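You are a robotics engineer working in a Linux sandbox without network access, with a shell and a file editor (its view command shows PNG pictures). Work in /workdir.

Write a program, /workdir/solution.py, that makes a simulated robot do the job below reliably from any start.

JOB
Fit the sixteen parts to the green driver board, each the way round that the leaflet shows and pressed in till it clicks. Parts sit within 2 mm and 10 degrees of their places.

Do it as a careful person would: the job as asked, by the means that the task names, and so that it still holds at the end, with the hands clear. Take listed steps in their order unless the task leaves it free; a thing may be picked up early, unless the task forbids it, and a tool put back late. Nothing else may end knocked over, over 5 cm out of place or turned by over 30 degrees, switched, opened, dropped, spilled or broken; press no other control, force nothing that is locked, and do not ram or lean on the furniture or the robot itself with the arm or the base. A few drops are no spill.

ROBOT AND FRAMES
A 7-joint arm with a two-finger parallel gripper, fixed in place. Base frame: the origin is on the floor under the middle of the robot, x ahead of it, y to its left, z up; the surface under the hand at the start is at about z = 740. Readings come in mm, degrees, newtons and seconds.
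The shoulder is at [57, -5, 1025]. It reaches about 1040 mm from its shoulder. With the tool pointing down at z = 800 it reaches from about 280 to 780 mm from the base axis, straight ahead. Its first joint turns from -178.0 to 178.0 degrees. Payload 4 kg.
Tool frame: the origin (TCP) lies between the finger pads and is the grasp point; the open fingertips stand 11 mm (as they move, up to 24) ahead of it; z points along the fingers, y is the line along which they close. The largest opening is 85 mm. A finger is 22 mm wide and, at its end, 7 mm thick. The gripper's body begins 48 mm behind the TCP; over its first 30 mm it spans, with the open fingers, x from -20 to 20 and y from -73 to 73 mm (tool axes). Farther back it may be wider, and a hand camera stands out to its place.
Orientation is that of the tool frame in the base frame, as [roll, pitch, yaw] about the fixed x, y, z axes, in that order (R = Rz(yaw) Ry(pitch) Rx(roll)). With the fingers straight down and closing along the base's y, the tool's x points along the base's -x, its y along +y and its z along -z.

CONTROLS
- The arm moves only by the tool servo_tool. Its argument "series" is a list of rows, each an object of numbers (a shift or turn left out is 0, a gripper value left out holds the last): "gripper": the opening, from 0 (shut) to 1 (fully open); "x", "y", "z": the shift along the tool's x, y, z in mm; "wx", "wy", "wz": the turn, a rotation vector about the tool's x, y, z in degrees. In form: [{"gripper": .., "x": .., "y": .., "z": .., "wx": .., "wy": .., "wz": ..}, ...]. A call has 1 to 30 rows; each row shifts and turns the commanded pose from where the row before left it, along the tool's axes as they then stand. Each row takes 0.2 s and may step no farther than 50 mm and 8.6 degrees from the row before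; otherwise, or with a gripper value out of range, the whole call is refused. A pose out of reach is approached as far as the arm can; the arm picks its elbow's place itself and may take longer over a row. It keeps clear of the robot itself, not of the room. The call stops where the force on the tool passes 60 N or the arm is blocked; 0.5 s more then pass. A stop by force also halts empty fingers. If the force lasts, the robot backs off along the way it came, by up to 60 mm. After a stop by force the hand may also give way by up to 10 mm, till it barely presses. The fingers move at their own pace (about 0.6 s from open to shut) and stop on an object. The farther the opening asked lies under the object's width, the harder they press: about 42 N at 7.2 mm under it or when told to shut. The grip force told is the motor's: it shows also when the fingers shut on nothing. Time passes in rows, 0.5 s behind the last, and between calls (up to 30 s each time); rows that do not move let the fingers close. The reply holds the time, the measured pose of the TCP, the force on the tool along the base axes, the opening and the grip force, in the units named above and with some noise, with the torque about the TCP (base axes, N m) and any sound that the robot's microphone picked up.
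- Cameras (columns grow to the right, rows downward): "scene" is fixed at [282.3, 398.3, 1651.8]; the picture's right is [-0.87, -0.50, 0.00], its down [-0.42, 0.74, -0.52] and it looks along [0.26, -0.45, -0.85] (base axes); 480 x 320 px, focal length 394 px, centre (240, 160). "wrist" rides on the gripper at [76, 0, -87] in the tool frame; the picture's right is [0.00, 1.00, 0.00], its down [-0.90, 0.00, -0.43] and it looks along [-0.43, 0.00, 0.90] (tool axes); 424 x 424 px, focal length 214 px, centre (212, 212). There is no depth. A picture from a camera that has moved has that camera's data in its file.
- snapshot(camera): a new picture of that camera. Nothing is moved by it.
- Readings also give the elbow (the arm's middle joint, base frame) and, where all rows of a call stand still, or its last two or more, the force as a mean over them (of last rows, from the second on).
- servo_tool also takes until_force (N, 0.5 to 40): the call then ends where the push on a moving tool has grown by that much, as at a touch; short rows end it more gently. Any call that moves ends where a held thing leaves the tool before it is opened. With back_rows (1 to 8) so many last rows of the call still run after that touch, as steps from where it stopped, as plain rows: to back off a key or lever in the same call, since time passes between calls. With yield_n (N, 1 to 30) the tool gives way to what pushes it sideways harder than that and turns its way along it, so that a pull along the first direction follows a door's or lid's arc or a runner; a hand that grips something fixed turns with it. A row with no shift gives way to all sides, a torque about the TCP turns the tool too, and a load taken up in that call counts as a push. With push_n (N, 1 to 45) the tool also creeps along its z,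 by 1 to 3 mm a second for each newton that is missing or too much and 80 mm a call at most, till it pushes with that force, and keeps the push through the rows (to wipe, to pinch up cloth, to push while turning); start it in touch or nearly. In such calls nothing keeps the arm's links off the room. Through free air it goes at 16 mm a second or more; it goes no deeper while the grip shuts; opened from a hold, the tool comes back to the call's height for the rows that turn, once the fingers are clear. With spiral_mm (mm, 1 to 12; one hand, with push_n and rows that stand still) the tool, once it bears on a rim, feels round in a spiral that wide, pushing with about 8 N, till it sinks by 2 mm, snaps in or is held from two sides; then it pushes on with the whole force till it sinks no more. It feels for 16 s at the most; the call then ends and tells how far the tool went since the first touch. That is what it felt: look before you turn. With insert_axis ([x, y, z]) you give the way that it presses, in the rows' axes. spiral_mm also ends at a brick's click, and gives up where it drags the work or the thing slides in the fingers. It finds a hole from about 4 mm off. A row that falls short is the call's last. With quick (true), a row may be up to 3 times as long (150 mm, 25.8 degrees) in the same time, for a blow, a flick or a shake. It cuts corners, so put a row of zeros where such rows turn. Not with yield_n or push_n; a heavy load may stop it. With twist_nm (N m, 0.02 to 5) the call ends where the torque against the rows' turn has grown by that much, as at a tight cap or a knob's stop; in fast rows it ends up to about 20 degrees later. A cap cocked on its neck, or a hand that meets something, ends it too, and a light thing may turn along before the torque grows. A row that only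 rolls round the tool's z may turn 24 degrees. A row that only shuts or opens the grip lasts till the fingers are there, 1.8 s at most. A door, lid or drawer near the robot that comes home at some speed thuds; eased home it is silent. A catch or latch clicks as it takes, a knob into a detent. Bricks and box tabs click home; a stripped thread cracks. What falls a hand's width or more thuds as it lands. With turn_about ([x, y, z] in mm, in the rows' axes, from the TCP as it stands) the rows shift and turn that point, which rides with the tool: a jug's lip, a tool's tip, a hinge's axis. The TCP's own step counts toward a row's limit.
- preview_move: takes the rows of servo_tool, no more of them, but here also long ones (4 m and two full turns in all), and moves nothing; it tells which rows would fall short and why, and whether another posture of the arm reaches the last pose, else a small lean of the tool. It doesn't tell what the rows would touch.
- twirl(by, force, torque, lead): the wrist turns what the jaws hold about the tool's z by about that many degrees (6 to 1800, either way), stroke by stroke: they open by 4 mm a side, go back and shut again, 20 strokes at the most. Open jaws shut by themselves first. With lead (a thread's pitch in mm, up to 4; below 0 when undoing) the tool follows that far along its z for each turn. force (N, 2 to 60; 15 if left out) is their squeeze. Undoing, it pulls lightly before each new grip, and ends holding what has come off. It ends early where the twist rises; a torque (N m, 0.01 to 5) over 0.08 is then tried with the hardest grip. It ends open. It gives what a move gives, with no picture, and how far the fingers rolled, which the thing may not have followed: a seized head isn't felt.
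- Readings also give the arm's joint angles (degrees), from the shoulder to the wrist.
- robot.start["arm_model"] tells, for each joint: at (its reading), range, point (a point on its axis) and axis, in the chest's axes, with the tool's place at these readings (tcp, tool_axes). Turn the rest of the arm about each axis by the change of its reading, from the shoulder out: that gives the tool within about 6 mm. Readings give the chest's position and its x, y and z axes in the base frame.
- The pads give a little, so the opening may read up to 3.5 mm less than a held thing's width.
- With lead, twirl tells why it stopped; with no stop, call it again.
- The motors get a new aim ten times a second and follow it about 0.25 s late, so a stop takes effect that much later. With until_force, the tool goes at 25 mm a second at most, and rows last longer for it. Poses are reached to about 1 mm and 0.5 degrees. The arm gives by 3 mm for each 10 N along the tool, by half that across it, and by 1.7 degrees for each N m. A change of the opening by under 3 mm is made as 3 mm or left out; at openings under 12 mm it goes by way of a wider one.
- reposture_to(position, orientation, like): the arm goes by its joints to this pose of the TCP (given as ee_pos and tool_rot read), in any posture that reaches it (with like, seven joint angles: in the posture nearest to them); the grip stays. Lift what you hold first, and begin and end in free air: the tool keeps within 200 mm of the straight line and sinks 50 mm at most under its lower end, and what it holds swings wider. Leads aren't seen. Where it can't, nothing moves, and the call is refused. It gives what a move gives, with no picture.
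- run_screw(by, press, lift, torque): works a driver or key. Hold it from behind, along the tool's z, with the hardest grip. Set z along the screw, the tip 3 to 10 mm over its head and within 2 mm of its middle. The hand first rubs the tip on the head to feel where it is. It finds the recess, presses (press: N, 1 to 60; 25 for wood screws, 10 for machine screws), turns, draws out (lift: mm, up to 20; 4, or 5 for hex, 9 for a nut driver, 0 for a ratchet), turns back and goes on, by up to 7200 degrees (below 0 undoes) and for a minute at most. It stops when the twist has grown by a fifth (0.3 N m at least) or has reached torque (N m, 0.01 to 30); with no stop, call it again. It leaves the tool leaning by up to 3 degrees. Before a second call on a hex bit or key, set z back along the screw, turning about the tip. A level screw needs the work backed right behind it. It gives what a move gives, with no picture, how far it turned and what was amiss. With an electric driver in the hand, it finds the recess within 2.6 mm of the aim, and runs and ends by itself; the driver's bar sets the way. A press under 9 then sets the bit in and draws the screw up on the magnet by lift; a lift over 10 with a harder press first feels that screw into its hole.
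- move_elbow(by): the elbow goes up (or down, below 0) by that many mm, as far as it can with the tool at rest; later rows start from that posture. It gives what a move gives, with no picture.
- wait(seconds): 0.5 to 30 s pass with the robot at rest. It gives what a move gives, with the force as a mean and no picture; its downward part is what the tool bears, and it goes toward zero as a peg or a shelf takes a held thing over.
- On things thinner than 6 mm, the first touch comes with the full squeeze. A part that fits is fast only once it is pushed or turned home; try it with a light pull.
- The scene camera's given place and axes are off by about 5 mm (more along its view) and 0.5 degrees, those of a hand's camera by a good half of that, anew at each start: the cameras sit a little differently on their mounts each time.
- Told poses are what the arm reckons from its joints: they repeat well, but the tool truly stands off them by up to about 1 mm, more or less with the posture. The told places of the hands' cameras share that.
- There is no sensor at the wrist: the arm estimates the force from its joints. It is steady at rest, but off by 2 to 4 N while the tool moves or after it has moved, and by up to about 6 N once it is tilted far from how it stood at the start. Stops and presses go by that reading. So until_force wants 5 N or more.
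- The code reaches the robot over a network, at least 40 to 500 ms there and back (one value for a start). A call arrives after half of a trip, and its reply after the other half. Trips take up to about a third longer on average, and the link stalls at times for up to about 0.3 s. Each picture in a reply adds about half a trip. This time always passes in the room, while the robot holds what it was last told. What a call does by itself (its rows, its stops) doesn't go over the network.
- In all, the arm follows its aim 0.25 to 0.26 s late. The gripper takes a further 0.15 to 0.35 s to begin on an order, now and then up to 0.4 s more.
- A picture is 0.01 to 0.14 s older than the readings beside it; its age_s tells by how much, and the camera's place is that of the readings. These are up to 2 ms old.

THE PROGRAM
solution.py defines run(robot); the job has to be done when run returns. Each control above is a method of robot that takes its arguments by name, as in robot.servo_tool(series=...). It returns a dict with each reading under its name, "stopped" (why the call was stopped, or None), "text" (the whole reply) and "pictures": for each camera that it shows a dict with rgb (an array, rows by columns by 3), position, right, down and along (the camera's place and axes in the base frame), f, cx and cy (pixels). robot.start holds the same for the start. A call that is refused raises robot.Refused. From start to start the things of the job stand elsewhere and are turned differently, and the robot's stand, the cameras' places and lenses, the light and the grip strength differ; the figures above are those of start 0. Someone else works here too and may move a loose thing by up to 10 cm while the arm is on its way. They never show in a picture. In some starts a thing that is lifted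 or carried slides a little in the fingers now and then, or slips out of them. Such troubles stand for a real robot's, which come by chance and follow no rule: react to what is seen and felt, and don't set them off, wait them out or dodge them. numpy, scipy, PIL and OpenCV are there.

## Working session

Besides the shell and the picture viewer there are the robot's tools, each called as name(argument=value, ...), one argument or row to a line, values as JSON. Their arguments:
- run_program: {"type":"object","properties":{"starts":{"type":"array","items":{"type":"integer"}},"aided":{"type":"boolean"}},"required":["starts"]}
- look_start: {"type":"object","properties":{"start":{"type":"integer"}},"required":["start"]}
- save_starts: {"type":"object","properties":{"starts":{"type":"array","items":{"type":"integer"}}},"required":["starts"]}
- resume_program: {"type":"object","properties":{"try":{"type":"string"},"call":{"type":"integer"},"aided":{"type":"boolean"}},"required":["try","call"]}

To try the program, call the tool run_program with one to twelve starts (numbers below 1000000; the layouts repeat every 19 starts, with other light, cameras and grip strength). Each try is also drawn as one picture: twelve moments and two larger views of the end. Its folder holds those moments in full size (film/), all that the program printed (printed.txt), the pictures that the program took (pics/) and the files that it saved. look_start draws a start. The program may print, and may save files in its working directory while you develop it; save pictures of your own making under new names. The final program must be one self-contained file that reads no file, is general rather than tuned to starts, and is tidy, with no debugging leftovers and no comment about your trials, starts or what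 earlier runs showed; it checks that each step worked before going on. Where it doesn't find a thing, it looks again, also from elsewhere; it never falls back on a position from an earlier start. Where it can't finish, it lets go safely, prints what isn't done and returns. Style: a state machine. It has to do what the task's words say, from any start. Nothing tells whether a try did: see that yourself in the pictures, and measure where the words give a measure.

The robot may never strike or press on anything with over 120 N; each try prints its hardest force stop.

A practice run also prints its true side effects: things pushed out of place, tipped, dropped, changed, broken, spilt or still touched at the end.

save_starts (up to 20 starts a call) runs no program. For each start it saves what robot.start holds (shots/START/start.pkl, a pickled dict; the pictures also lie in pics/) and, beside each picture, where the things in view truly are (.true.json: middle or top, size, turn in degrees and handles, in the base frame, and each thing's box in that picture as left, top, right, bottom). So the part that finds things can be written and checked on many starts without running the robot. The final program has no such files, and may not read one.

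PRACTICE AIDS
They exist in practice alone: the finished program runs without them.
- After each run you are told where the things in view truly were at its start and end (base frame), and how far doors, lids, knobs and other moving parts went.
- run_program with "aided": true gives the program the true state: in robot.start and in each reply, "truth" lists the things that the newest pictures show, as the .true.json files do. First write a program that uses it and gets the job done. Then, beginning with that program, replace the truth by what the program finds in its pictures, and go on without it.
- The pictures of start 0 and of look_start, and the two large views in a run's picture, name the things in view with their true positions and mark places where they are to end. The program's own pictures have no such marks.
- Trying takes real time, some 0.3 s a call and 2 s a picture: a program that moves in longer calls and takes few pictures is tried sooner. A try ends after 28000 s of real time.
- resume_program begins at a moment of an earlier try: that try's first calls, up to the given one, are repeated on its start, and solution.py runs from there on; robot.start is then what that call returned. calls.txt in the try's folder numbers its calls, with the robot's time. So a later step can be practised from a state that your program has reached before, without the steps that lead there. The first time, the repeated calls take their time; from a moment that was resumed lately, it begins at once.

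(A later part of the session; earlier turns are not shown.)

```bash
cd /workdir && cat src/a_head.py src/b_shape.py src/d_fit.py src/g_arm.py
```

```text
import itertools
import math

import cv2
import numpy as np
from scipy import ndimage
from scipy.spatial.transform import Rotation

cv2.setNumThreads(1)


# --------------------------------------------------------------------------- geometry

X, Y, Z = np.eye(3)


def turn(vector):
    """Rotation matrix of a rotation vector in degrees."""
    return cv2.Rodrigues(np.radians(np.asarray(vector, float)))[0]


def turn_of(matrix):
    """Rotation vector, in degrees, of a rotation matrix."""
    return Rotation.from_matrix(matrix).as_rotvec(degrees=True)


def unit(vector):
    return vector / np.linalg.norm(vector)


def angle_between(a, b):
    return math.degrees(math.acos(np.clip(unit(a) @ unit(b), -1, 1)))


def skew(v):
    return np.array([[0, -v[2], v[1]], [v[2], 0, -v[0]], [-v[1], v[0], 0]])


class Pose:
    """A rigid frame: axes as the columns of R, origin t in mm."""

    def __init__(self, R=None, t=(0, 0, 0)):
        self.R = np.eye(3) if R is None else np.asarray(R, float)
        self.t = np.asarray(t, float)

    def __matmul__(self, other):
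        if isinstance(other, Pose):
            return Pose(self.R @ other.R, self.R @ other.t + self.t)
        return np.asarray(other, float) @ self.R.T + self.t

    def inv(self):
        return Pose(self.R.T, -self.R.T @ self.t)

    def shifted(self, shift):
        return Pose(self.R, self.t + shift)

    def nudged(self, twist):
        """Shifted by twist[:3] and turned about its own origin by twist[3:] (radians, outer axes)."""
        return Pose(turn(np.degrees(twist[3:])) @ self.R, self.t + twist[:3])

    def angle_to(self, other):
        return math.degrees(math.acos(np.clip((np.sum(self.R * other.R) - 1) / 2, -1, 1)))


CORNERS = np.array(list(itertools.product((0, 1), repeat=3)), bool)


def corners(lo, hi):
    return np.where(CORNERS, np.asarray(hi, float)[..., None, :], np.asarray(lo, float)[..., None, :])


# --------------------------------------------------------------------------- shapes

COLOURS = {
    "black": (42, 40, 42), "metal": (185, 178, 175), "white": (215, 208, 205), "gold": (160, 125, 55),
    "blue": (35, 75, 160), "navy": (50, 55, 115), "red": (180, 45, 42), "purple": (100, 45, 120),
    "green": (58, 150, 75), "orange": (215, 115, 40), "yellow": (225, 180, 45), "pcb": (45, 110, 68),
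}
MATERIALS = list(COLOURS)
FACES = 12
NORMALS = np.array([-X, X, -Y, Y, -Z, Z])
SECTORS = np.radians((np.arange(FACES - 2) + 0.5) * 360 / (FACES - 2) - 180)
ROUND_NORMALS = np.vstack([-Z, Z, np.c_[np.cos(SECTORS), np.sin(SECTORS), 0 * SECTORS]])


class Solid:
    """A box, an upright cylinder ("round"), a box turned by 45 degrees ("diamond") or a row of pins."""

    def __init__(self, material, x, y, z, form="box", pins=None):
        spans = [(-s, s) if np.isscalar(s) else s for s in (x, y, z)]
        self.lo, self.hi = np.sort(np.array(spans, float)).T
        self.material, self.form, self.pins = material, form, pins

    def shifted(self, shift):
        return Solid(self.material, *zip(self.lo + shift, self.hi + shift), self.form, self.pins)

    def hit(self, origin, rays, inverse):
        """Ray lengths to this solid (inf for a miss) and the faces that the rays meet."""
        middle, half = (self.lo + self.hi) / 2, (self.hi - self.lo) / 2
        o = (origin - middle).astype("f4")
        half = half.astype("f4")
        if self.form == "diamond":
            eighth = turn(45 * Z).astype("f4")
            o, half = eighth @ o, half * np.float32([0.7071, 0.7071, 1])
            inverse = 1 / (np.tensordot(eighth, rays, 1) + 1e-9)
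        base = inverse * -o[:, None, None]
        spread = np.abs(inverse) * half[:, None, None]
        near, far = base - spread, base + spread
        if self.form == "round":
            a = rays[0] ** 2 + rays[1] ** 2 + 1e-9
            b = (o[0] * rays[0] + o[1] * rays[1]) / a
            root = b * b - (o[0] ** 2 + o[1] ** 2 - half[0] ** 2) / a
            chord = np.sqrt(np.maximum(root, 0))
            length = np.maximum(-b - chord, near[2])
            inside = (root > 0) & (length < np.minimum(chord - b, far[2]))
            bearing = np.arctan2(o[1] + length * rays[1], o[0] + length * rays[0])
            sector = np.minimum((bearing / np.pi + 1) / 2 * (FACES - 2), FACES - 3).astype("i2")
            face = np.where(length == near[2], rays[2] < 0, 2 + sector)
        else:
            length = np.maximum(np.maximum(near[0], near[1]), near[2])
            leave = np.minimum(np.minimum(far[0], far[1]), far[2])
            inside = length < leave
            face = np.where(length == near[2], 4 + int(o[2] > 0), np.where(length == near[1], 2 + int(o[1] > 0), int(o[0] > 0)))
            if self.pins:
                count, width = self.pins
                axis = int(half[1] > half[0])
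                pitch = (2 * half[axis] - width) / (count - 1)
                a, b = ((o[axis] + half[axis] + t * rays[axis]) / pitch for t in (length, leave))
                inside &= np.floor(np.maximum(a, b)) > np.minimum(a, b) - width / pitch
        return np.where(inside & (length > 0), length, np.inf), face


class Shape:
    """A rigid set of solids that can be drawn as a camera sees it."""

    def __init__(self, solids):
        self.solids = solids
        self.corners = corners([s.lo for s in solids], [s.hi for s in solids])
        self.lo, self.hi = self.corners.min((0, 1)), self.corners.max((0, 1))
        self.middle = (self.lo + self.hi) / 2
        self.radius = np.linalg.norm(self.hi - self.lo) / 2
        self.material = np.repeat([MATERIALS.index(s.material) for s in solids], FACES)
        self.normals = np.vstack([ROUND_NORMALS if s.form == "round" else np.tile(NORMALS, (2, 1)) for s in solids])

    def window(self, view, pose, margin):
        """The pixel window (left, top, right, bottom) round the shape, or None if it is out of sight."""
        uv, depth = view.project(pose @ self.corners.reshape(-1, 3))
        if depth.min() < 20:
            return None
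        lo = np.maximum(np.floor(uv.min(0) - margin), 0).astype(int)
        hi = np.minimum(np.ceil(uv.max(0) + margin), view.size).astype(int)
        return (*lo, *hi) if (hi - lo).min() > 2 * margin else None

    def draw(self, view, pose, window, fine=1):
        """Face numbers (-1 for none) and depths in a window, with fine x fine rays to a pixel."""
        left, top, right, bottom = window
        row, column = np.ogrid[:(bottom - top) * fine, :(right - left) * fine]
        u = left + (column + (row % fine + 0.5) / fine) / fine
        v = top + (row + 1 - (column % fine + 0.5) / fine) / fine
        camera = pose.inv() @ view.camera
        x, y = ((u - view.centre[0]) / view.f).astype("f4"), ((v - view.centre[1]) / view.f).astype("f4")
        axes = camera.R.astype("f4")[:, :, None, None]
        rays = axes[:, 0] * x + axes[:, 1] * y + axes[:, 2]
        inverse = 1 / (rays + np.float32(1e-9))
        label, depth = np.full(x.shape, -1, "i4"), np.full(x.shape, np.inf, "f4")
        uv, _ = view.project(pose @ self.corners)
        first = np.maximum((uv.min(1) - (left, top)) * fine - 1, 0).astype(int)
        last = np.minimum((uv.max(1) - (left, top)) * fine + 2, x.shape[::-1]).astype(int)
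        for number, (solid, a, b) in enumerate(zip(self.solids, first, last)):
            if b[0] > a[0] and b[1] > a[1]:
                part = np.s_[..., a[1]:b[1], a[0]:b[0]]
                length, face = solid.hit(camera.t, rays[part], inverse[part])
                nearer = length < depth[part]
                np.copyto(depth[part], length, where=nearer)
                np.copyto(label[part], face + number * FACES, where=nearer)
        return label, depth


# --------------------------------------------------------------------------- pictures and pose fitting

CAMERA_IN_TOOL = Pose(np.array([[0, 1, 0], [-0.9026, 0, -0.4305], [-0.4305, 0, 0.9026]]).T, (76, 0, -87))
PALETTE = np.array(list(COLOURS.values()), "f4")


def pad_tip(gap):
    """How far the fingertips stand ahead of the TCP at this opening."""
    return 24.0 - 57.2 + math.sqrt(57.2 ** 2 - (gap / 2 - 5.5) ** 2)


def gripper_shape(gap):
    """The fingers and the palm in the tool frame, as far as the wrist camera can see them."""
    tip, g = pad_tip(gap), gap / 2
    solids = [Solid("black", 20, 40, (-70, -46))]
    for s in (1, -1):
        solids += [Solid("black", 11, (s * g, s * (g + 7.2)), (tip - 37.5, tip)),
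                   Solid("black", 8, (s * (g + 7), s * (g + 15)), (tip - 45, tip - 6)),
                   Solid("black", 20, (s * (g - 1), s * (g + 30)), (tip - 52, tip - 34)),
                   Solid("black", 20, (s * g / 2, s * 75), (-70, tip - 46))]
    return Shape(solids)


class View:
    """A picture with its camera; mount is the camera's true pose in its told frame."""

    def __init__(self, picture, gap=None, mount=Pose()):
        u, _, vt = np.linalg.svd(np.c_[picture["right"], picture["down"], picture["along"]])
        self.told = Pose(u @ vt, picture["position"])
        self.camera = self.told @ mount
        self.tool = self.told @ CAMERA_IN_TOOL.inv()
        self.f, self.centre = picture["f"], np.array([picture["cx"], picture["cy"]])
        self.rgb = np.asarray(picture["rgb"])
        self.size = self.rgb.shape[1::-1]
        self.gap = gap
        self.fingers = np.full(self.rgb.shape[:2], np.inf, "f4")
        if gap is not None:
            self.fingers = gripper_shape(gap).draw(self, self.tool, (0, 0, *self.size))[1]

    def project(self, points):
        q = (points - self.camera.t) @ self.camera.R
        return q[..., :2] / np.maximum(q[..., 2:], 1e-3) * self.f + self.centre, q[..., 2]

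    def rays(self, uv):
        """Directions, of depth 1, through these pixel positions."""
        xy = (np.asarray(uv, float) - self.centre) / self.f
        return xy @ self.camera.R[:, :2].T + self.camera.R[:, 2]

    def on_level(self, uv, z):
        rays = self.rays(uv)
        return self.camera.t + rays * (z - self.camera.t[2]) / rays[..., 2:]


def blur(image, sigma):
    return cv2.GaussianBlur(image, (0, 0), sigma, borderType=cv2.BORDER_REPLICATE).reshape(image.shape)


def grow(mask, pixels):
    disc = cv2.getStructuringElement(cv2.MORPH_ELLIPSE, (2 * pixels + 1,) * 2)
    return cv2.dilate(mask.astype("u1"), disc) > 0


class Patch:
    """A shape drawn over its part of a picture, with the colours of faces and backdrop fitted to the picture."""

    LENS_BLUR = 0.45

    def __init__(self, view, shape, pose, window, others=(), soft=0.7, fine=2, stiffness=1.0):
        left, top, right, bottom = self.window = window
        self.view, self.shape, self.pose, self.fine = view, shape, pose, fine
        self.sigma = math.hypot(soft, self.LENS_BLUR)
        crop = np.s_[top:bottom, left:right]
        raw = view.rgb[crop].astype("f4")
        self.seen = blur(raw, soft)
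        reach = int(round(1 + 1.5 * soft))

        label, depth = shape.draw(view, pose, window, fine)
        self.faces = np.unique(label[label >= 0])
        self.shares = self.spread(label)
        self.cover = self.shares.sum(2)
        depth = depth.reshape(bottom - top, fine, right - left, fine).min((1, 3))
        body = np.isfinite(depth)
        self.depth = np.where(body, depth, cv2.erode(depth, np.ones((2 * reach + 3,) * 2, "u1")))

        other = view.fingers[crop]
        for other_shape, other_pose in others:
            other = np.minimum(other, other_shape.draw(view, other_pose, window)[1])
        hidden = grow(other < np.where(body, depth - 0.5, self.depth + 12), reach - 1)
        self.used = grow(body, reach) & ~hidden & np.isfinite(self.depth)
        self.shown = float(self.cover[~hidden].sum())
        if self.shown < 12:
            return

        outside = (~grow(body, reach - 1) & ~hidden).astype("f4")[..., None]
        sums = np.dstack([raw * outside, outside])
        sums = blur(sums, 1.3 * soft + 0.3) + 0.01 * blur(sums, 3 * soft + 1) + 1e-5 * sums.mean((0, 1))
        self.backdrop = sums[..., :3] / (sums[..., 3:] + 1e-12)

        shares = self.shares[self.used]
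        target = (self.seen - (1 - self.cover[..., None]) * self.backdrop)[self.used]
        nominal = PALETTE[shape.material[self.faces]]
        nominal = nominal * (0.85 + 0.15 * (shape.normals[self.faces] @ pose.R[2]))[:, None].astype("f4")
        guess = shares @ nominal
        nominal *= np.clip((guess * target).sum() / ((guess * guess).sum() + 1e-6), 0.55, 1.5)
        self.colours = np.linalg.solve(shares.T @ shares + stiffness * np.eye(len(nominal), dtype="f4"),
                                       shares.T @ target + stiffness * nominal)
        self.error = target - shares @ self.colours
        self.weight = 1 / (1 + (self.error ** 2).sum(1) / 30 ** 2)

    def spread(self, label):
        """The share that each visible face has in each pixel, blurred like the picture."""
        rows, columns = np.nonzero(label >= 0)
        height, width, count = label.shape[0] // self.fine, label.shape[1] // self.fine, max(len(self.faces), 1)
        face = np.minimum(np.searchsorted(self.faces, label[rows, columns]), count - 1)
        index = (rows // self.fine * width + columns // self.fine) * count + face
        shares = np.bincount(index, minlength=height * width * count).astype("f4") / self.fine ** 2
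        return blur(shares.reshape(height, width, count), self.sigma)

    def slopes(self):
        """How the drawn pixels change with a twist of the pose: an array of pixels x colours x 6."""
        painted = self.shares @ self.colours
        rows, columns = np.nonzero(self.used)
        gradient = []
        for dx, dy in ((1, 0), (0, 1)):
            of_paint, of_cover = (cv2.Sobel(a, cv2.CV_32F, dx, dy, ksize=1, scale=0.5)[rows, columns] for a in (painted, self.cover))
            gradient.append(of_paint - of_cover[:, None] * self.backdrop[rows, columns])
        view, depth = self.view, self.depth[rows, columns][:, None]
        uv = np.c_[columns + self.window[0], rows + self.window[1]] + 0.5
        xy = (uv - view.centre) / view.f
        arm = view.camera.t + view.rays(uv) * depth - self.pose.t
        slopes = 0
        for axis in (0, 1):
            shift = (view.camera.R[:, axis] - xy[:, axis:axis + 1] * view.camera.R[:, 2]) * view.f / depth
            slopes = slopes - gradient[axis][:, :, None] * np.hstack([shift, np.cross(arm, shift)])[:, None, :]
        return slopes

    def equations(self):
        """Normal equations of the twist, scaled so that their inverse is roughly a covariance."""
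        slopes = self.slopes()
        weighted = (slopes * (self.weight / 30 ** 2)[:, None, None]).reshape(-1, 6)
        return weighted.T @ slopes.reshape(-1, 6), weighted.T @ self.error.ravel()


def patch_of(view, shape, pose, others=(), soft=0.7, **options):
    window = shape.window(view, pose, int(4 + 3 * soft))
    if window is None:
        return None
    patch = Patch(view, shape, pose, window, others, soft, **options)
    return patch if patch.shown >= 12 else None


# --------------------------------------------------------------------------- the arm

UPPER_ARM, FOREARM, HAND = 421.0, 314.4, 309.5
SHOULDER = np.array([60.0, 0.0, 1025.0])
LIMITS = np.array([175, 126, 175, 145, 175, 117, 175.0])
SWIVELS = np.array([0, 10, -10, 20, -20, 32, -32, 45, -45.0])


def signed_angle(a, b, axis):
    return np.degrees(np.arctan2((np.cross(a, b) * axis).sum(-1), (a * b).sum(-1)))


def posture(tool):
    """Joint angles that reach this pose and how awkward they are, or (None, inf) if there are none."""
    wrist = tool.t - HAND * tool.R[:, 2]
    span = np.linalg.norm(wrist - SHOULDER)
    if not 290 < span < 726:
        return None, math.inf
    line = (wrist - SHOULDER) / span
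    up = unit(Z - line * line[2])
    along = (UPPER_ARM ** 2 - FOREARM ** 2 + span ** 2) / (2 * span)
    swivel = np.radians(SWIVELS)[:, None]
    upper = line * along + math.sqrt(UPPER_ARM ** 2 - along ** 2) * (np.cos(swivel) * up + np.sin(swivel) * np.cross(up, line))
    upper, fore = upper / UPPER_ARM, (line * span - upper) / FOREARM
    hand = tool.R[:, 2]
    shoulder_axis, elbow_axis, wrist_axis = np.cross(Z, upper), np.cross(upper, fore), np.cross(fore, hand)
    joints = np.c_[np.degrees(np.arctan2(upper[:, 1], upper[:, 0])), np.degrees(np.arccos(upper[:, 2])),
                   signed_angle(shoulder_axis, elbow_axis, -upper), np.degrees(np.arccos((upper * fore).sum(1))),
                   signed_angle(elbow_axis, wrist_axis, -fore), np.degrees(np.arccos(np.clip(fore @ hand, -1, 1))),
                   signed_angle(wrist_axis, -tool.R[:, 1], -hand)]
    flipped = joints.copy()
    flipped[:, [4, 6]] -= 180 * np.sign(joints[:, [4, 6]])
    flipped[:, 5] *= -1
    joints = np.vstack([joints, flipped])
    room = LIMITS - np.abs(joints)
    cost = (np.tile(SWIVELS / 32, 2) ** 2 + (np.maximum(25 - room, 0) ** 2).sum(1) / 15 ** 2 + (joints[:, 4] / 110) ** 4
            + (np.maximum(30 - np.abs(joints[:, 5]), 0) / 12) ** 2 + (np.maximum(15 - joints[:, 1], 0) / 10) ** 2
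            + (max(span - 690, 0) / 25) ** 2)
    cost[room.min(1) < 5] = math.inf
    best = cost.argmin()
    return (joints[best], cost[best]) if np.isfinite(cost[best]) else (None, math.inf)


def pointing_down(yaw, lean=0.0, bearing=0.0):
    """Tool axes: fingers down and the camera on the side of yaw, then the fingers leant towards bearing."""
    return turn(lean * (turn(bearing * Z) @ -Y)) @ turn(yaw * Z) @ np.diag([1.0, -1.0, -1.0])


def bearing_of(point):
    return math.degrees(math.atan2(point[1], point[0] - SHOULDER[0]))
```

```bash
cd /workdir && cat dev/lib.py dev/models.py dev/params.json dev/dims.py dev/e5.py dev/fit1.py dev/fit2.py
```

```text
import glob,os,pickle,json,sys,time
os.environ.setdefault('OPENBLAS_NUM_THREADS','1')
for _f in sorted(glob.glob('/workdir/src/*.py')): exec(compile(open(_f).read(),_f,'exec'))
def overlay(view,shape,pose,half=36,scale=4,col=(255,255,0),rot=False):
    uv,_=view.project(pose@shape.middle);l,t=(uv-half).astype(int)
    pad=cv2.copyMakeBorder(view.rgb,200,200,200,200,0);l=int(np.clip(l,-190,540));t=int(np.clip(t,-190,540))
    im=cv2.resize((255*(pad[t+200:t+200+2*half,l+200:l+200+2*half]/255.)**.8).astype('u1'),None,fx=scale,fy=scale,interpolation=cv2.INTER_CUBIC)
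    class V:pass
    v=View.__new__(View);v.camera=view.camera;v.f=view.f*scale;v.centre=(view.centre-(l,t))*scale
    lab,_=shape.draw(v,pose,(0,0,im.shape[1],im.shape[0]))
    rnd=np.array([s.form=='round' for s in shape.solids]+[False])[lab//FACES]&(lab%FACES>1);lab=np.where(rnd,lab//FACES*FACES+2,lab)
    pins=np.array([bool(s.pins) for s in shape.solids]+[False])[lab//FACES];lab=np.where(pins,lab//FACES*FACES,lab)
    e=(lab!=np.roll(lab,1,0))|(lab!=np.roll(lab,1,1));im[e]=(im[e]*.5+np.array(col)*.5).astype('u1')
    return im[::-1,::-1] if rot else im
def sheet(ims,n,name,size=None):
    if size: ims=[cv2.resize(i,(size,size),interpolation=cv2.INTER_AREA) if i.shape[:2]!=(size,size) else i for i in ims]
    ims=list(ims)+[ims[0]*0]*(-len(ims)%n)
    cv2.imwrite(f'/workdir/pics/{name}.png',np.vstack([np.hstack(ims[i:i+n]) for i in range(0,len(ims),n)])[...,::-1])
def text(im,s,y=12):
    im=np.ascontiguousarray(im);cv2.putText(im,s,(2,y),0,.42,(0,0,0),3);cv2.putText(im,s,(2,y),0,.42,(255,255,255),1);return im
np.set_printoptions(precision=2,suppress=True,linewidth=170)
def load(d):
    D=pickle.load(open(d+'/log.pkl','rb'))
    for l in D['log']:
        if l['pic']['rgb'].ndim<3: l['pic']['rgb']=cv2.imdecode(l['pic']['rgb'],1)
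    return D
def mosaic(views,z,x0=380,x1=1000,y0=-560,y1=700,s=1.2):
    yy,xx=np.meshgrid(np.arange(y1,y0,-1/s),np.arange(x1,x0,-1/s));W=np.dstack([xx,yy,xx*0+z]);best=xx*0;out=np.zeros((*xx.shape,3),'u1')
    for v in views:
        uv,d=v.project(W);u,w=(uv-.5).astype('f4').transpose(2,0,1)
        ok=cv2.remap((~grow(np.isfinite(v.fingers),6)).astype('u1'),u,w,0)>0;sc=ok/np.linalg.norm(W-v.camera.t,axis=-1)
        m=sc>best;out[m]=cv2.remap(v.rgb,u,w,cv2.INTER_CUBIC)[m];best=np.maximum(best,sc)
    return out
from lib import *
import json,os
P0=dict(
ctrl=dict(L=22,W=9,z1=8.5,z2=10.1,hl=19,hz=6,py=7.62,pl=18.1,u0=-24,u1=-15,uw=4,uz=14,dx=1,dh=5,dz=11.1,b0=9,b1=13,bw=2,bz=12,r0=15.5,r1=19,rw=3,rz=11.6,n=15),
chip=dict(L=18,W=7,z1=6,z2=10,py=7.62,pl=16.8,dx=-13,dr=2.5,tx0=-7,tx1=14,tw=1.3,n=14,pz=8),
power=dict(L=21.5,W=10.5,z1=8.5,z2=10.1,hl=19,hz=6,py=8.9,pl=18.1,cx=-16,cr=4,cz=20,a0=-10,a1=-2,aw=4.5,az=14,i0=1,i1=13,iw=6,iz=17,t0=15,t1=19.5,tw=4.7,tz=20,n=15),
cap=dict(r=8,z1=5.5,z2=30,tr=7,sc=1.6,p0=4,pw=2.6,px=3.75),
drv=dict(W=7.8,L=10.3,z1=8.5,z2=10.1,hl=10.2,hz=6,px=6.35,pl=9.2,hw=4.5,h0=-1,h1=8,h2=21,ty=-6,tr=2,tz=11.5,n=8),
plug=dict(W=7.8,y0=-8.5,y1=4.5,z1=6,z2=19.5,tw=6.8,tt=3.5,sy=-1.5,sr=1.7,sp=5,sz=20,h0=9,h1=15,hw=1.8),
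relay=dict(L=14.5,W=6.4,z1=5.5,z2=7.5,z3=32,py=3.75,pl=10,pw=1.5,n=4),
fuse=dict(L=9.3,W=2,z1=6.5,z2=17.5,z3=19,hl=9.6,hw=2.6,b0=2,b1=7.2),
)
S=Solid
def build(k,p):
    class Q:pass
    q=Q();q.__dict__.update(p);pm=(1,-1)
    if k in('ctrl','power'):
        s=[S('blue' if k=='ctrl' else 'red',q.L,q.W,(q.z1,q.z2))]
        for i in pm:
            s+=[S('black',q.hl,(i*q.py-1.27,i*q.py+1.27),(q.hz,q.z1)),S('gold',q.pl,(i*q.py-.32,i*q.py+.32),(0,q.z2+.4),pins=(q.n,.64))]
        if k=='ctrl': s+=[S('metal',(q.u0,q.u1),q.uw,(q.z2,q.uz)),S('black',(q.dx-q.dh,q.dx+q.dh),q.dh,(q.z2,q.dz),'diamond'),S('white',(q.b0,q.b1),q.bw,(q.z2,q.bz)),S('black',(q.r0,q.r1),q.rw,(q.z2,q.rz))]
        else: s+=[S('metal',(q.cx-q.cr,q.cx+q.cr),q.cr,(q.z2,q.cz),'round'),S('black',(q.a0,q.a1),q.aw,(q.z2,q.az)),S('black',(q.i0,q.i1),q.iw,(q.z2,q.iz)),S('blue',(q.t0,q.t1),q.tw,(q.z2,q.tz))]
    if k=='chip':
        s=[S('black',q.L,q.W,(q.z1,q.z2)),S('white',(q.dx-q.dr,q.dx+q.dr),q.dr,(q.z2-1,q.z2+.1),'round'),S('white',(q.tx0,q.tx1),q.tw,(q.z2-1,q.z2+.02),pins=(11,.9))]
        for i in pm: s+=[S('metal',q.pl,(i*q.py-.2,i*q.py+.2),(0,q.z1),pins=(q.n,.5)),S('metal',q.pl+.4,(i*q.W,i*(q.py+.2)),(q.z1-.5,q.pz),pins=(q.n,1.3))]
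    if k=='cap':
        s=[S('navy',q.r,q.r,(q.z1,q.z2),'round'),S('metal',q.tr,q.tr,(q.z2-1,q.z2+.1),'round'),S('white',(q.sc+q.r-14.4,q.sc+q.r-1.4),6.5,(q.z1+.05,q.z2-.05),'round'),S('white',(q.p0,q.r-.2),q.pw,(q.z2-1,q.z2+.2)),S('metal',q.px+.45,.45,(0,q.z1),pins=(2,.9))]
    if k=='drv':
        s=[S('purple',q.W,q.L,(q.z1,q.z2)),S('gold',q.hw,(q.h0,q.h1),(q.z2,q.h2)),S('white',q.tr,(q.ty-q.tr,q.ty+q.tr),(q.z2,q.tz),'round')]
        for i in pm: s+=[S('black',(i*q.px-1.27,i*q.px+1.27),q.hl,(q.hz,q.z1)),S('gold',(i*q.px-.32,i*q.px+.32),q.pl,(0,q.z2+.4),pins=(q.n,.64))]
    if k=='plug':
        s=[S('green',q.W,(q.y0,q.y1),(q.z1,q.z2)),S('green',q.tw,q.tt,(0,q.z1)),S('black',q.sp+q.hw,(q.y0-.05,q.y0+.1),(q.h0,q.h1),pins=(3,2*q.hw))]
        for i in (-1,0,1): s+=[S('metal',(i*q.sp-q.sr,i*q.sp+q.sr),(q.sy-q.sr,q.sy+q.sr),(q.z2-1,q.sz),'round')]
    if k=='relay':
        s=[S('orange',q.L,q.W,(q.z2,q.z3)),S('black',q.L,q.W,(q.z1,q.z2))]
        for i in pm: s+=[S('metal',q.pl,(i*q.py-.3,i*q.py+.3),(0,q.z1),pins=(q.n,q.pw))]
    if k in('fuse','fuseY'):
        m='red' if k=='fuse' else 'yellow'
        s=[S(m,q.L,q.W,(q.z1,q.z2)),S(m,q.hl,q.hw,(q.z2,q.z3)),S('metal',q.b1,.35,(0,q.z1),pins=(2,q.b1-q.b0))]
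    return Shape(s)
def params():
    P={k:dict(v) for k,v in P0.items()}
    if os.path.exists('dev/params.json'):
        for k,v in json.load(open('dev/params.json')).items(): P[k].update({a:b for a,b in v.items() if a in P[k]})
    P['fuseY']=P['fuse']
    return P

def socket(m,L,W,h,mid=None,rim=1.3,ch=1.2):
    s=[S('gold',L-rim-ch,W-rim-ch,(0,.5))]
    for a,b,top in ((0,rim,h),(rim,rim+ch,h-.6)):
        for i in (1,-1): s+=[S(m,L-a,(i*(W-a),i*(W-b)),(0,top)),S(m,(i*(L-a),i*(L-b)),W-b,(0,top))]
    if mid: s.append(S(m,*((L-rim-ch,mid) if L>W else (mid,W-rim-ch)),(0,h)))
    return Shape(s)
SOCK=[('ctrl','black',-80.3,43.5,21.7,11,5.4),('chip','black',-24.6,43.5,20.5,11,5.4),('power','black',33.4,43.5,22,12.4,6.6),('cap','black',84.8,45.5,7.1,3.5,0),('fuse','red',67.1,14,10.3,3.8,0),('fuseY','yellow',94.9,14,10.3,3.8,0)]
SOCK+=[('drv','black',x,-10.2,9.9,13.2,4.1) for x in (-88.3,-48.6,-8.6,31.3)]+[('plug','green',x,-53.9,10,6.9,0) for x in (-88.3,-48.6,-8.6,31.3)]+[('relay','black',80.9,y,13.5,7.4,1.5) for y in (-18,-54)]
{"ctrl": {"L": 21.78, "W": 9.08, "z1": 8.63, "z2": 10.14, "hl": 18.65, "hz": 5.66, "py": 7.5, "pl": 16.58, "u0": -24.0, "u1": -14.43, "uw": 4.03, "uz": 14.01, "dx": 0.03, "dh": 4.68, "dz": 11.27, "b0": 8.06, "b1": 12.25, "bw": 1.85, "bz": 12.26, "r0": 15.3, "r1": 18.72, "rw": 2.68, "rz": 11.52, "n": 14}, "chip": {"L": 17.78, "W": 6.82, "z1": 5.89, "z2": 10.53, "py": 7.79, "pl": 16.71, "dx": -13.53, "dr": 2.64, "tx0": -7.04, "tx1": 14.0, "tw": 1.2, "n": 14, "pz": 8.43}, "power": {"L": 21.26, "W": 10.23, "z1": 8.74, "z2": 10.43, "hl": 18.76, "hz": 6.02, "py": 8.78, "pl": 17.05, "cx": -16.02, "cr": 3.95, "cz": 20.31, "a0": -10.3, "a1": -1.68, "aw": 4.43, "az": 14.21, "i0": 1.15, "i1": 13.06, "iw": 5.77, "iz": 16.93, "t0": 15.01, "t1": 19.59, "tw":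 4.66, "tz": 20.17, "n": 14}, "cap": {"r": 7.67, "z1": 5.82, "z2": 29.61, "tr": 6.31, "sw": 1.69, "s0": 7.46, "s1": 8.17, "p0": 3.9, "px": 3.84}, "drv": {"W": 7.7, "L": 9.94, "z1": 8.28, "z2": 10.23, "hl": 9.7, "hz": 5.92, "px": 6.27, "pl": 8.47, "hw": 4.64, "h0": -0.32, "h1": 9.23, "h2": 20.55, "ty": -6.84, "tr": 2.07, "tz": 12.31, "n": 8}, "plug": {"W": 7.81, "y0": -7.47, "y1": 5.21, "z1": 6.09, "z2": 19.67, "tw": 6.75, "tt": 3.77, "sy": -1.6, "sr": 1.4, "sp": 5.03, "sz": 19.91, "h0": 8.72, "h1": 15.31, "hw": 1.64}, "relay": {"L": 14.17, "W": 6.37, "z1": 6.68, "z2": 8.88, "z3": 31.63, "py": 3.94, "pl": 11.07, "pw": 2.3, "n": 4}, "fuse": {"L": 9.31, "W": 1.83, "z1": 6.13, "z2": 17.75, "z3": 19.15, "hl": 9.41, "hw": 2.39, "b0": 2.06, "b1": 7.25}}from models import *
def refine(views,shape,pose,sched=((2.5,30,3),(1.4,8,3),(.7,1,5)),flat=None,others=()):
    for soft,st,n in sched:
        for it in range(n):
            H=np.diag([.05]*3+[20.]*3);g=np.zeros(6);c=0;m=1e-9
            if flat is not None:
                e=np.cross(pose.R[:,2],flat);H[3,3]+=1e6;H[4,4]+=1e6;g[3:]+=1e6*e
            for v in views:
                p=patch_of(v,shape,pose,others,soft=soft,stiffness=st)
                if p: a,b=p.equations();H=H+a;g+=b;c+=np.log(1/p.weight).sum();m+=len(p.weight)
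            pose=pose.nudged(np.linalg.solve(H,g))
    return pose,c/m
def fit_dims(builder,p,inst,fixed=(),its=4,sig=1.):
    """inst: list of [views,pose,flat]"""
    names=[k for k in p if k!='n' and k not in fixed];p=dict(p);p0=dict(p);n=len(names)
    for it in range(its):
        sh=builder(p);d=.25
        var=[[builder({**p,k:p[k]+s*d}) for s in (1,-1)] for k in names]
        HH=np.eye(n)/sig**2;gg=np.array([p0[k]-p[k] for k in names])/sig**2;back=[];c=0;m=0
        for views,pose,flat in inst:
            H=np.zeros((n+6,n+6));g=np.zeros(n+6);H[:6,:6]=np.diag([.05]*3+[20.]*3)
            if flat is not None: H[3,3]+=1e6;H[4,4]+=1e6;g[3:6]+=1e6*np.cross(pose.R[:,2],flat)
            for v in views:
                q=patch_of(v,sh,pose,soft=.55,fine=3)
                if not q: continue
                J=[]
                for a,b in var:
                    la,lb=(s.draw(v,pose,q.window,3)[0] for s in (a,b))
                    la,lb=(np.where(np.isin(l,q.faces)|(l<0),l,o) for l,o in ((la,lb),(lb,la)))
                    ds=(q.spread(la)-q.spread(lb))[q.used]/(2*d)
                    J.append(ds@q.colours-ds.sum(1)[:,None]*q.backdrop[q.used])
                J=np.concatenate([q.slopes(),np.stack(J,-1)],-1);W=(J*(q.weight/900)[:,None,None]).reshape(-1,n+6)
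                H+=W.T@J.reshape(-1,n+6);g+=W.T@q.error.ravel();c+=np.log(1/q.weight).sum();m+=len(q.weight)
            Hi=np.linalg.inv(H[:6,:6]);HH+=H[6:,6:]-H[6:,:6]@Hi@H[:6,6:];gg+=g[6:]-H[6:,:6]@Hi@g[:6];back.append((Hi,g[:6],H[:6,6:]))
        dx=np.clip(np.linalg.solve(HH,gg)*1.2,-.6,.6)
        for k,x in zip(names,dx):p[k]=round(float(p[k]+x),2)
        for I,(Hi,g,B) in zip(inst,back): I[1]=I[1].nudged(Hi@(g-B@dx))
    return p,c/m
class A:
    def __init__(s,r): s.r=r;s.last=r.start;s.log=[];s.aim=s.meas()
    def meas(s): return Pose(Rotation.from_euler('xyz',s.last['tool_rot'],degrees=True).as_matrix(),s.last['ee_pos'])
    def repost(s,p):
        j,c=posture(p);t0=s.last['t']
        try: s.last=s.r.reposture_to(position=p.t.tolist(),orientation=Rotation.from_matrix(p.R).as_euler('xyz',degrees=True).tolist(),like=j.tolist())
        except s.r.Refused as e: print('REFUSED',e,p.t,j);return False
        s.aim=p;m=s.meas()
        0 and print('rp',round(s.last['t']-t0,1),np.round(m.t-p.t,1),round(m.angle_to(p),1),np.round(j),np.round(s.last['joint angles']-j),s.last['stopped'] or '');return True
    def line(s,p):
        w=turn_of(s.aim.R.T@p.R);d=p.t-s.aim.t;n=max(1,int(math.ceil(max(np.linalg.norm(d)/45,np.linalg.norm(w)/8))));rows=[];R=s.aim.R
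        for k in range(n):
            rows.append(dict(zip(('x','y','z','wx','wy','wz'),np.r_[R.T@d/n,w/n].tolist())));R=R@turn(w/n)
        s.last=s.r.servo_tool(series=rows);s.aim=p;m=s.meas()
        if np.linalg.norm(m.t-p.t)>8: print('line off',np.round(m.t-p.t,1),s.last['stopped'])
    def snap(s,tag,cam='wrist'):
        o=s.r.snapshot(camera=cam);s.log.append(dict(tag=tag,pic=o['pictures'][cam],gap=s.last['finger_gap']));return o
GP=np.vstack([corners((-11,-58,-30),(11,58,11)),corners((-20,-73,-90),(20,73,-25)),corners((60,-16,-120),(98,16,-85)),corners((-55,-45,-300),(80,45,-120))])
def look_poses(P,n,rng,zs):
    cands=[];b=bearing_of(P)
    for lean in (0,15,30):
        for yaw in np.arange(0,360,30)+rng.uniform(0,30):
            for dip in (0,14):
                R=pointing_down(yaw,lean,b)@turn(Y*-dip)
                ray=(R@CAMERA_IN_TOOL.R)@unit(np.array([0,rng.uniform(-.25,.05),1]))
                if ray[2]>-.6: continue
                low=((GP-CAMERA_IN_TOOL.t)@R.T)[:,2].min();d=(zs-low-P[2])/-ray[2]
                T=Pose(R,P-ray*d-R@CAMERA_IN_TOOL.t);W=T@GP
                if (W[:,0]>825+.55*(W[:,2]-740)).any() or d>230: continue
                j,c=posture(T)
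                if c<3:cands.append((T,ray,d/60+c*.3))
    out=[]
    for k in range(n):
        if not cands:break
        i=min(range(len(cands)),key=lambda i:cands[i][2]+sum(3*math.exp(-(angle_between(cands[i][1],o[1])/40)**2) for o in out));out.append(cands.pop(i))
    return [o[0] for o in out]
def run(robot):
    a=A(robot);rng=np.random.default_rng(int(abs(robot.start['ee_pos'][0])*10));truth=robot.start['truth']
    for x,lean,ys in ((550,0,(-330,-60,210,480)),(650,15,(360,100,-160,-380)),(770,25,(-260,-30,200,430))):
        for y in ys:
            R=pointing_down(0,lean,0);T=Pose(R,np.array([x,y,1000])-R@CAMERA_IN_TOOL.t)
            a.repost(T) if len(a.log)==0 else a.line(T)
            a.snap('survey')
    a.snap('scene','scene')
    best=(0,None)
    for l in a.log[:12]:
        v=View(l['pic'],85);im=blur(v.rgb.astype('f4'),1.5);s=(im[...,1]-im[...,2])/(im[...,1]+20)+.8*(im[...,1]/(im[...,0]+1)).clip(0,.85)+im[...,0]/1500
        s[im[...,0]<im[...,1]]=0
        uv=np.dstack(np.meshgrid(np.arange(424),np.arange(424)))+.5;W=v.on_level(uv,753)
        B=[t for t in truth if t['name']=='driver board'][0];q=(v.on_level(uv,770)-B['centre'])@turn(Z*B['yaw'])
        s[((abs(q[...,0])<112)&(abs(q[...,1])<75))|(W[...,0]>860)|(W[...,0]<420)|(W[...,1]>100)|(W[...,1]<-520)]=0
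        i=np.unravel_index(s.argmax(),s.shape)
        if s[i]>best[0]:best=(s[i],W[i])
    things=[(t['name'],np.array(t['centre'])) for t in truth]+[('yellow fuse',best[1])];print('yellow',best)
    B=np.array(B['centre'])
    for k in range(5):
        R=pointing_down(bearing_of(B)-140+70*k,rng.uniform(5,22),bearing_of(B));ray=(R@CAMERA_IN_TOOL.R)@unit(np.array([0,-.3,1]))
        T=Pose(R,B-ray*(185-25*(k%2))/-ray[2]-R@CAMERA_IN_TOOL.t)
        if posture(T)[0] is not None and (T@GP)[:,2].min()>800 and a.repost(T):a.snap('board')
    things.sort(key=lambda t:t[1][1])
    for k,(name,P) in enumerate(things):
        if name=='driver board':continue
        for T in sorted(look_poses(P,3,rng,803),key=lambda T:posture(T)[0][6]*(-1)**k):
            if (a.aim@GP)[:,2].min()<830:a.line(a.aim.shifted(Z*35))
            U=T.shifted(Z*35);j,c=posture(U)
            if j is None:continue
            if a.repost(U): a.line(T);a.snap((name,tuple(P)))
    for l in a.log: l['pic']={**l['pic'],'rgb':cv2.imencode('.png',l['pic']['rgb'])[1]}
    import pickle;pickle.dump(dict(log=a.log,truth=truth),open('log.pkl','wb'))
from dims import *
h=pickle.load(open('dev/ba0.pkl','rb'))['h'];mount=Pose(turn(h[3:]),h[:3])
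L=pickle.load(open('runs/005_start0/log.pkl','rb'))+pickle.load(open('runs/006_start0/log.pkl','rb'))
PO={k:Pose(*v) for k,v in pickle.load(open('dev/poses0.pkl','rb')).items()};P=params();out={};ims=[]
PO['cap']=Pose(PO['cap'].R@turn(Z*180),PO['cap'].t)
for k in P0:
    inst=[]
    for tag in PO:
        if tag.startswith(k):
            views=[View(l['pic'],l['gap'],mount) for l in L if l['tag']==tag];flat=Z if PO[tag].R[2,2]>.9 else None
            inst.append([views,refine(views,build(k,P[k]),PO[tag],((1.4,8,3),(.7,1,5)),flat)[0],flat])
    best=None
    for n in ([P[k]['n']+d for d in (-2,-1,0)] if k in('ctrl','chip','power','drv') else [None]):
        p=dict(P[k]);I=[list(i) for i in inst]
        if n: p['pl']+=(n-p['n'])*1.27;p['n']=n
        p,c=fit_dims(lambda p:build(k,p),p,I,its=6);print(k,n,round(c,4))
        if best is None or c<best[0]:best=(c,p,I)
    c,p,I=best;print(p,[i[1].t for i in I]);out[k]=p;sh=build(k,p)
    for views,pose,_ in I: ims+=[overlay(v,sh,pose,half=int(sh.radius*1.5+8),rot=True) for v in (views[0],views[3],views[-1],views[-3])]
json.dump(out,open('dev/params.json','w'));sheet(ims,8,'a',230)
from dims import *
from t5 import frame,B,L
RB,O=frame();Bp=Pose(RB,O);views=[]
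for l,c,R in zip(L,B['c'],B['R']):
    v=View(l['pic'],85);v=View(l['pic'],85,v.told.inv()@Pose(R,c));views.append(v)
ims=[]
for k,m,x,y,Lh,W,mid in SOCK:
    p=dict(L=Lh,W=W,h=7.5,mid=mid,rim=1.3,ch=1.2);bl=lambda p:socket(m,p['L'],p['W'],p['h'],p['mid'] if mid else None,p['rim'],p['ch'])
    pose=Bp@Pose(t=(x,y,0));vs=[v for v in views if (lambda uv:20<uv[0]<404 and 20<uv[1]<235)(v.project(pose.t)[0])]
    I=[[vs,refine(vs,bl(p),pose,((1.4,8,2),(.7,1,3)),RB[:,2])[0],RB[:,2]]]
    p,c=fit_dims(bl,p,I,its=5,fixed=() if mid else ('mid',));q=Bp.inv()@I[0][1]
    print(k,len(vs),q.t,turn_of(q.R)[2].round(2),p,'top',round(q.t[2]+p['h'],2),round(c,3))
    ims.append(overlay(vs[len(vs)//2],bl(p),I[0][1],half=int(max(Lh,W)*2+10)))
sheet(ims,8,'a',230)
```

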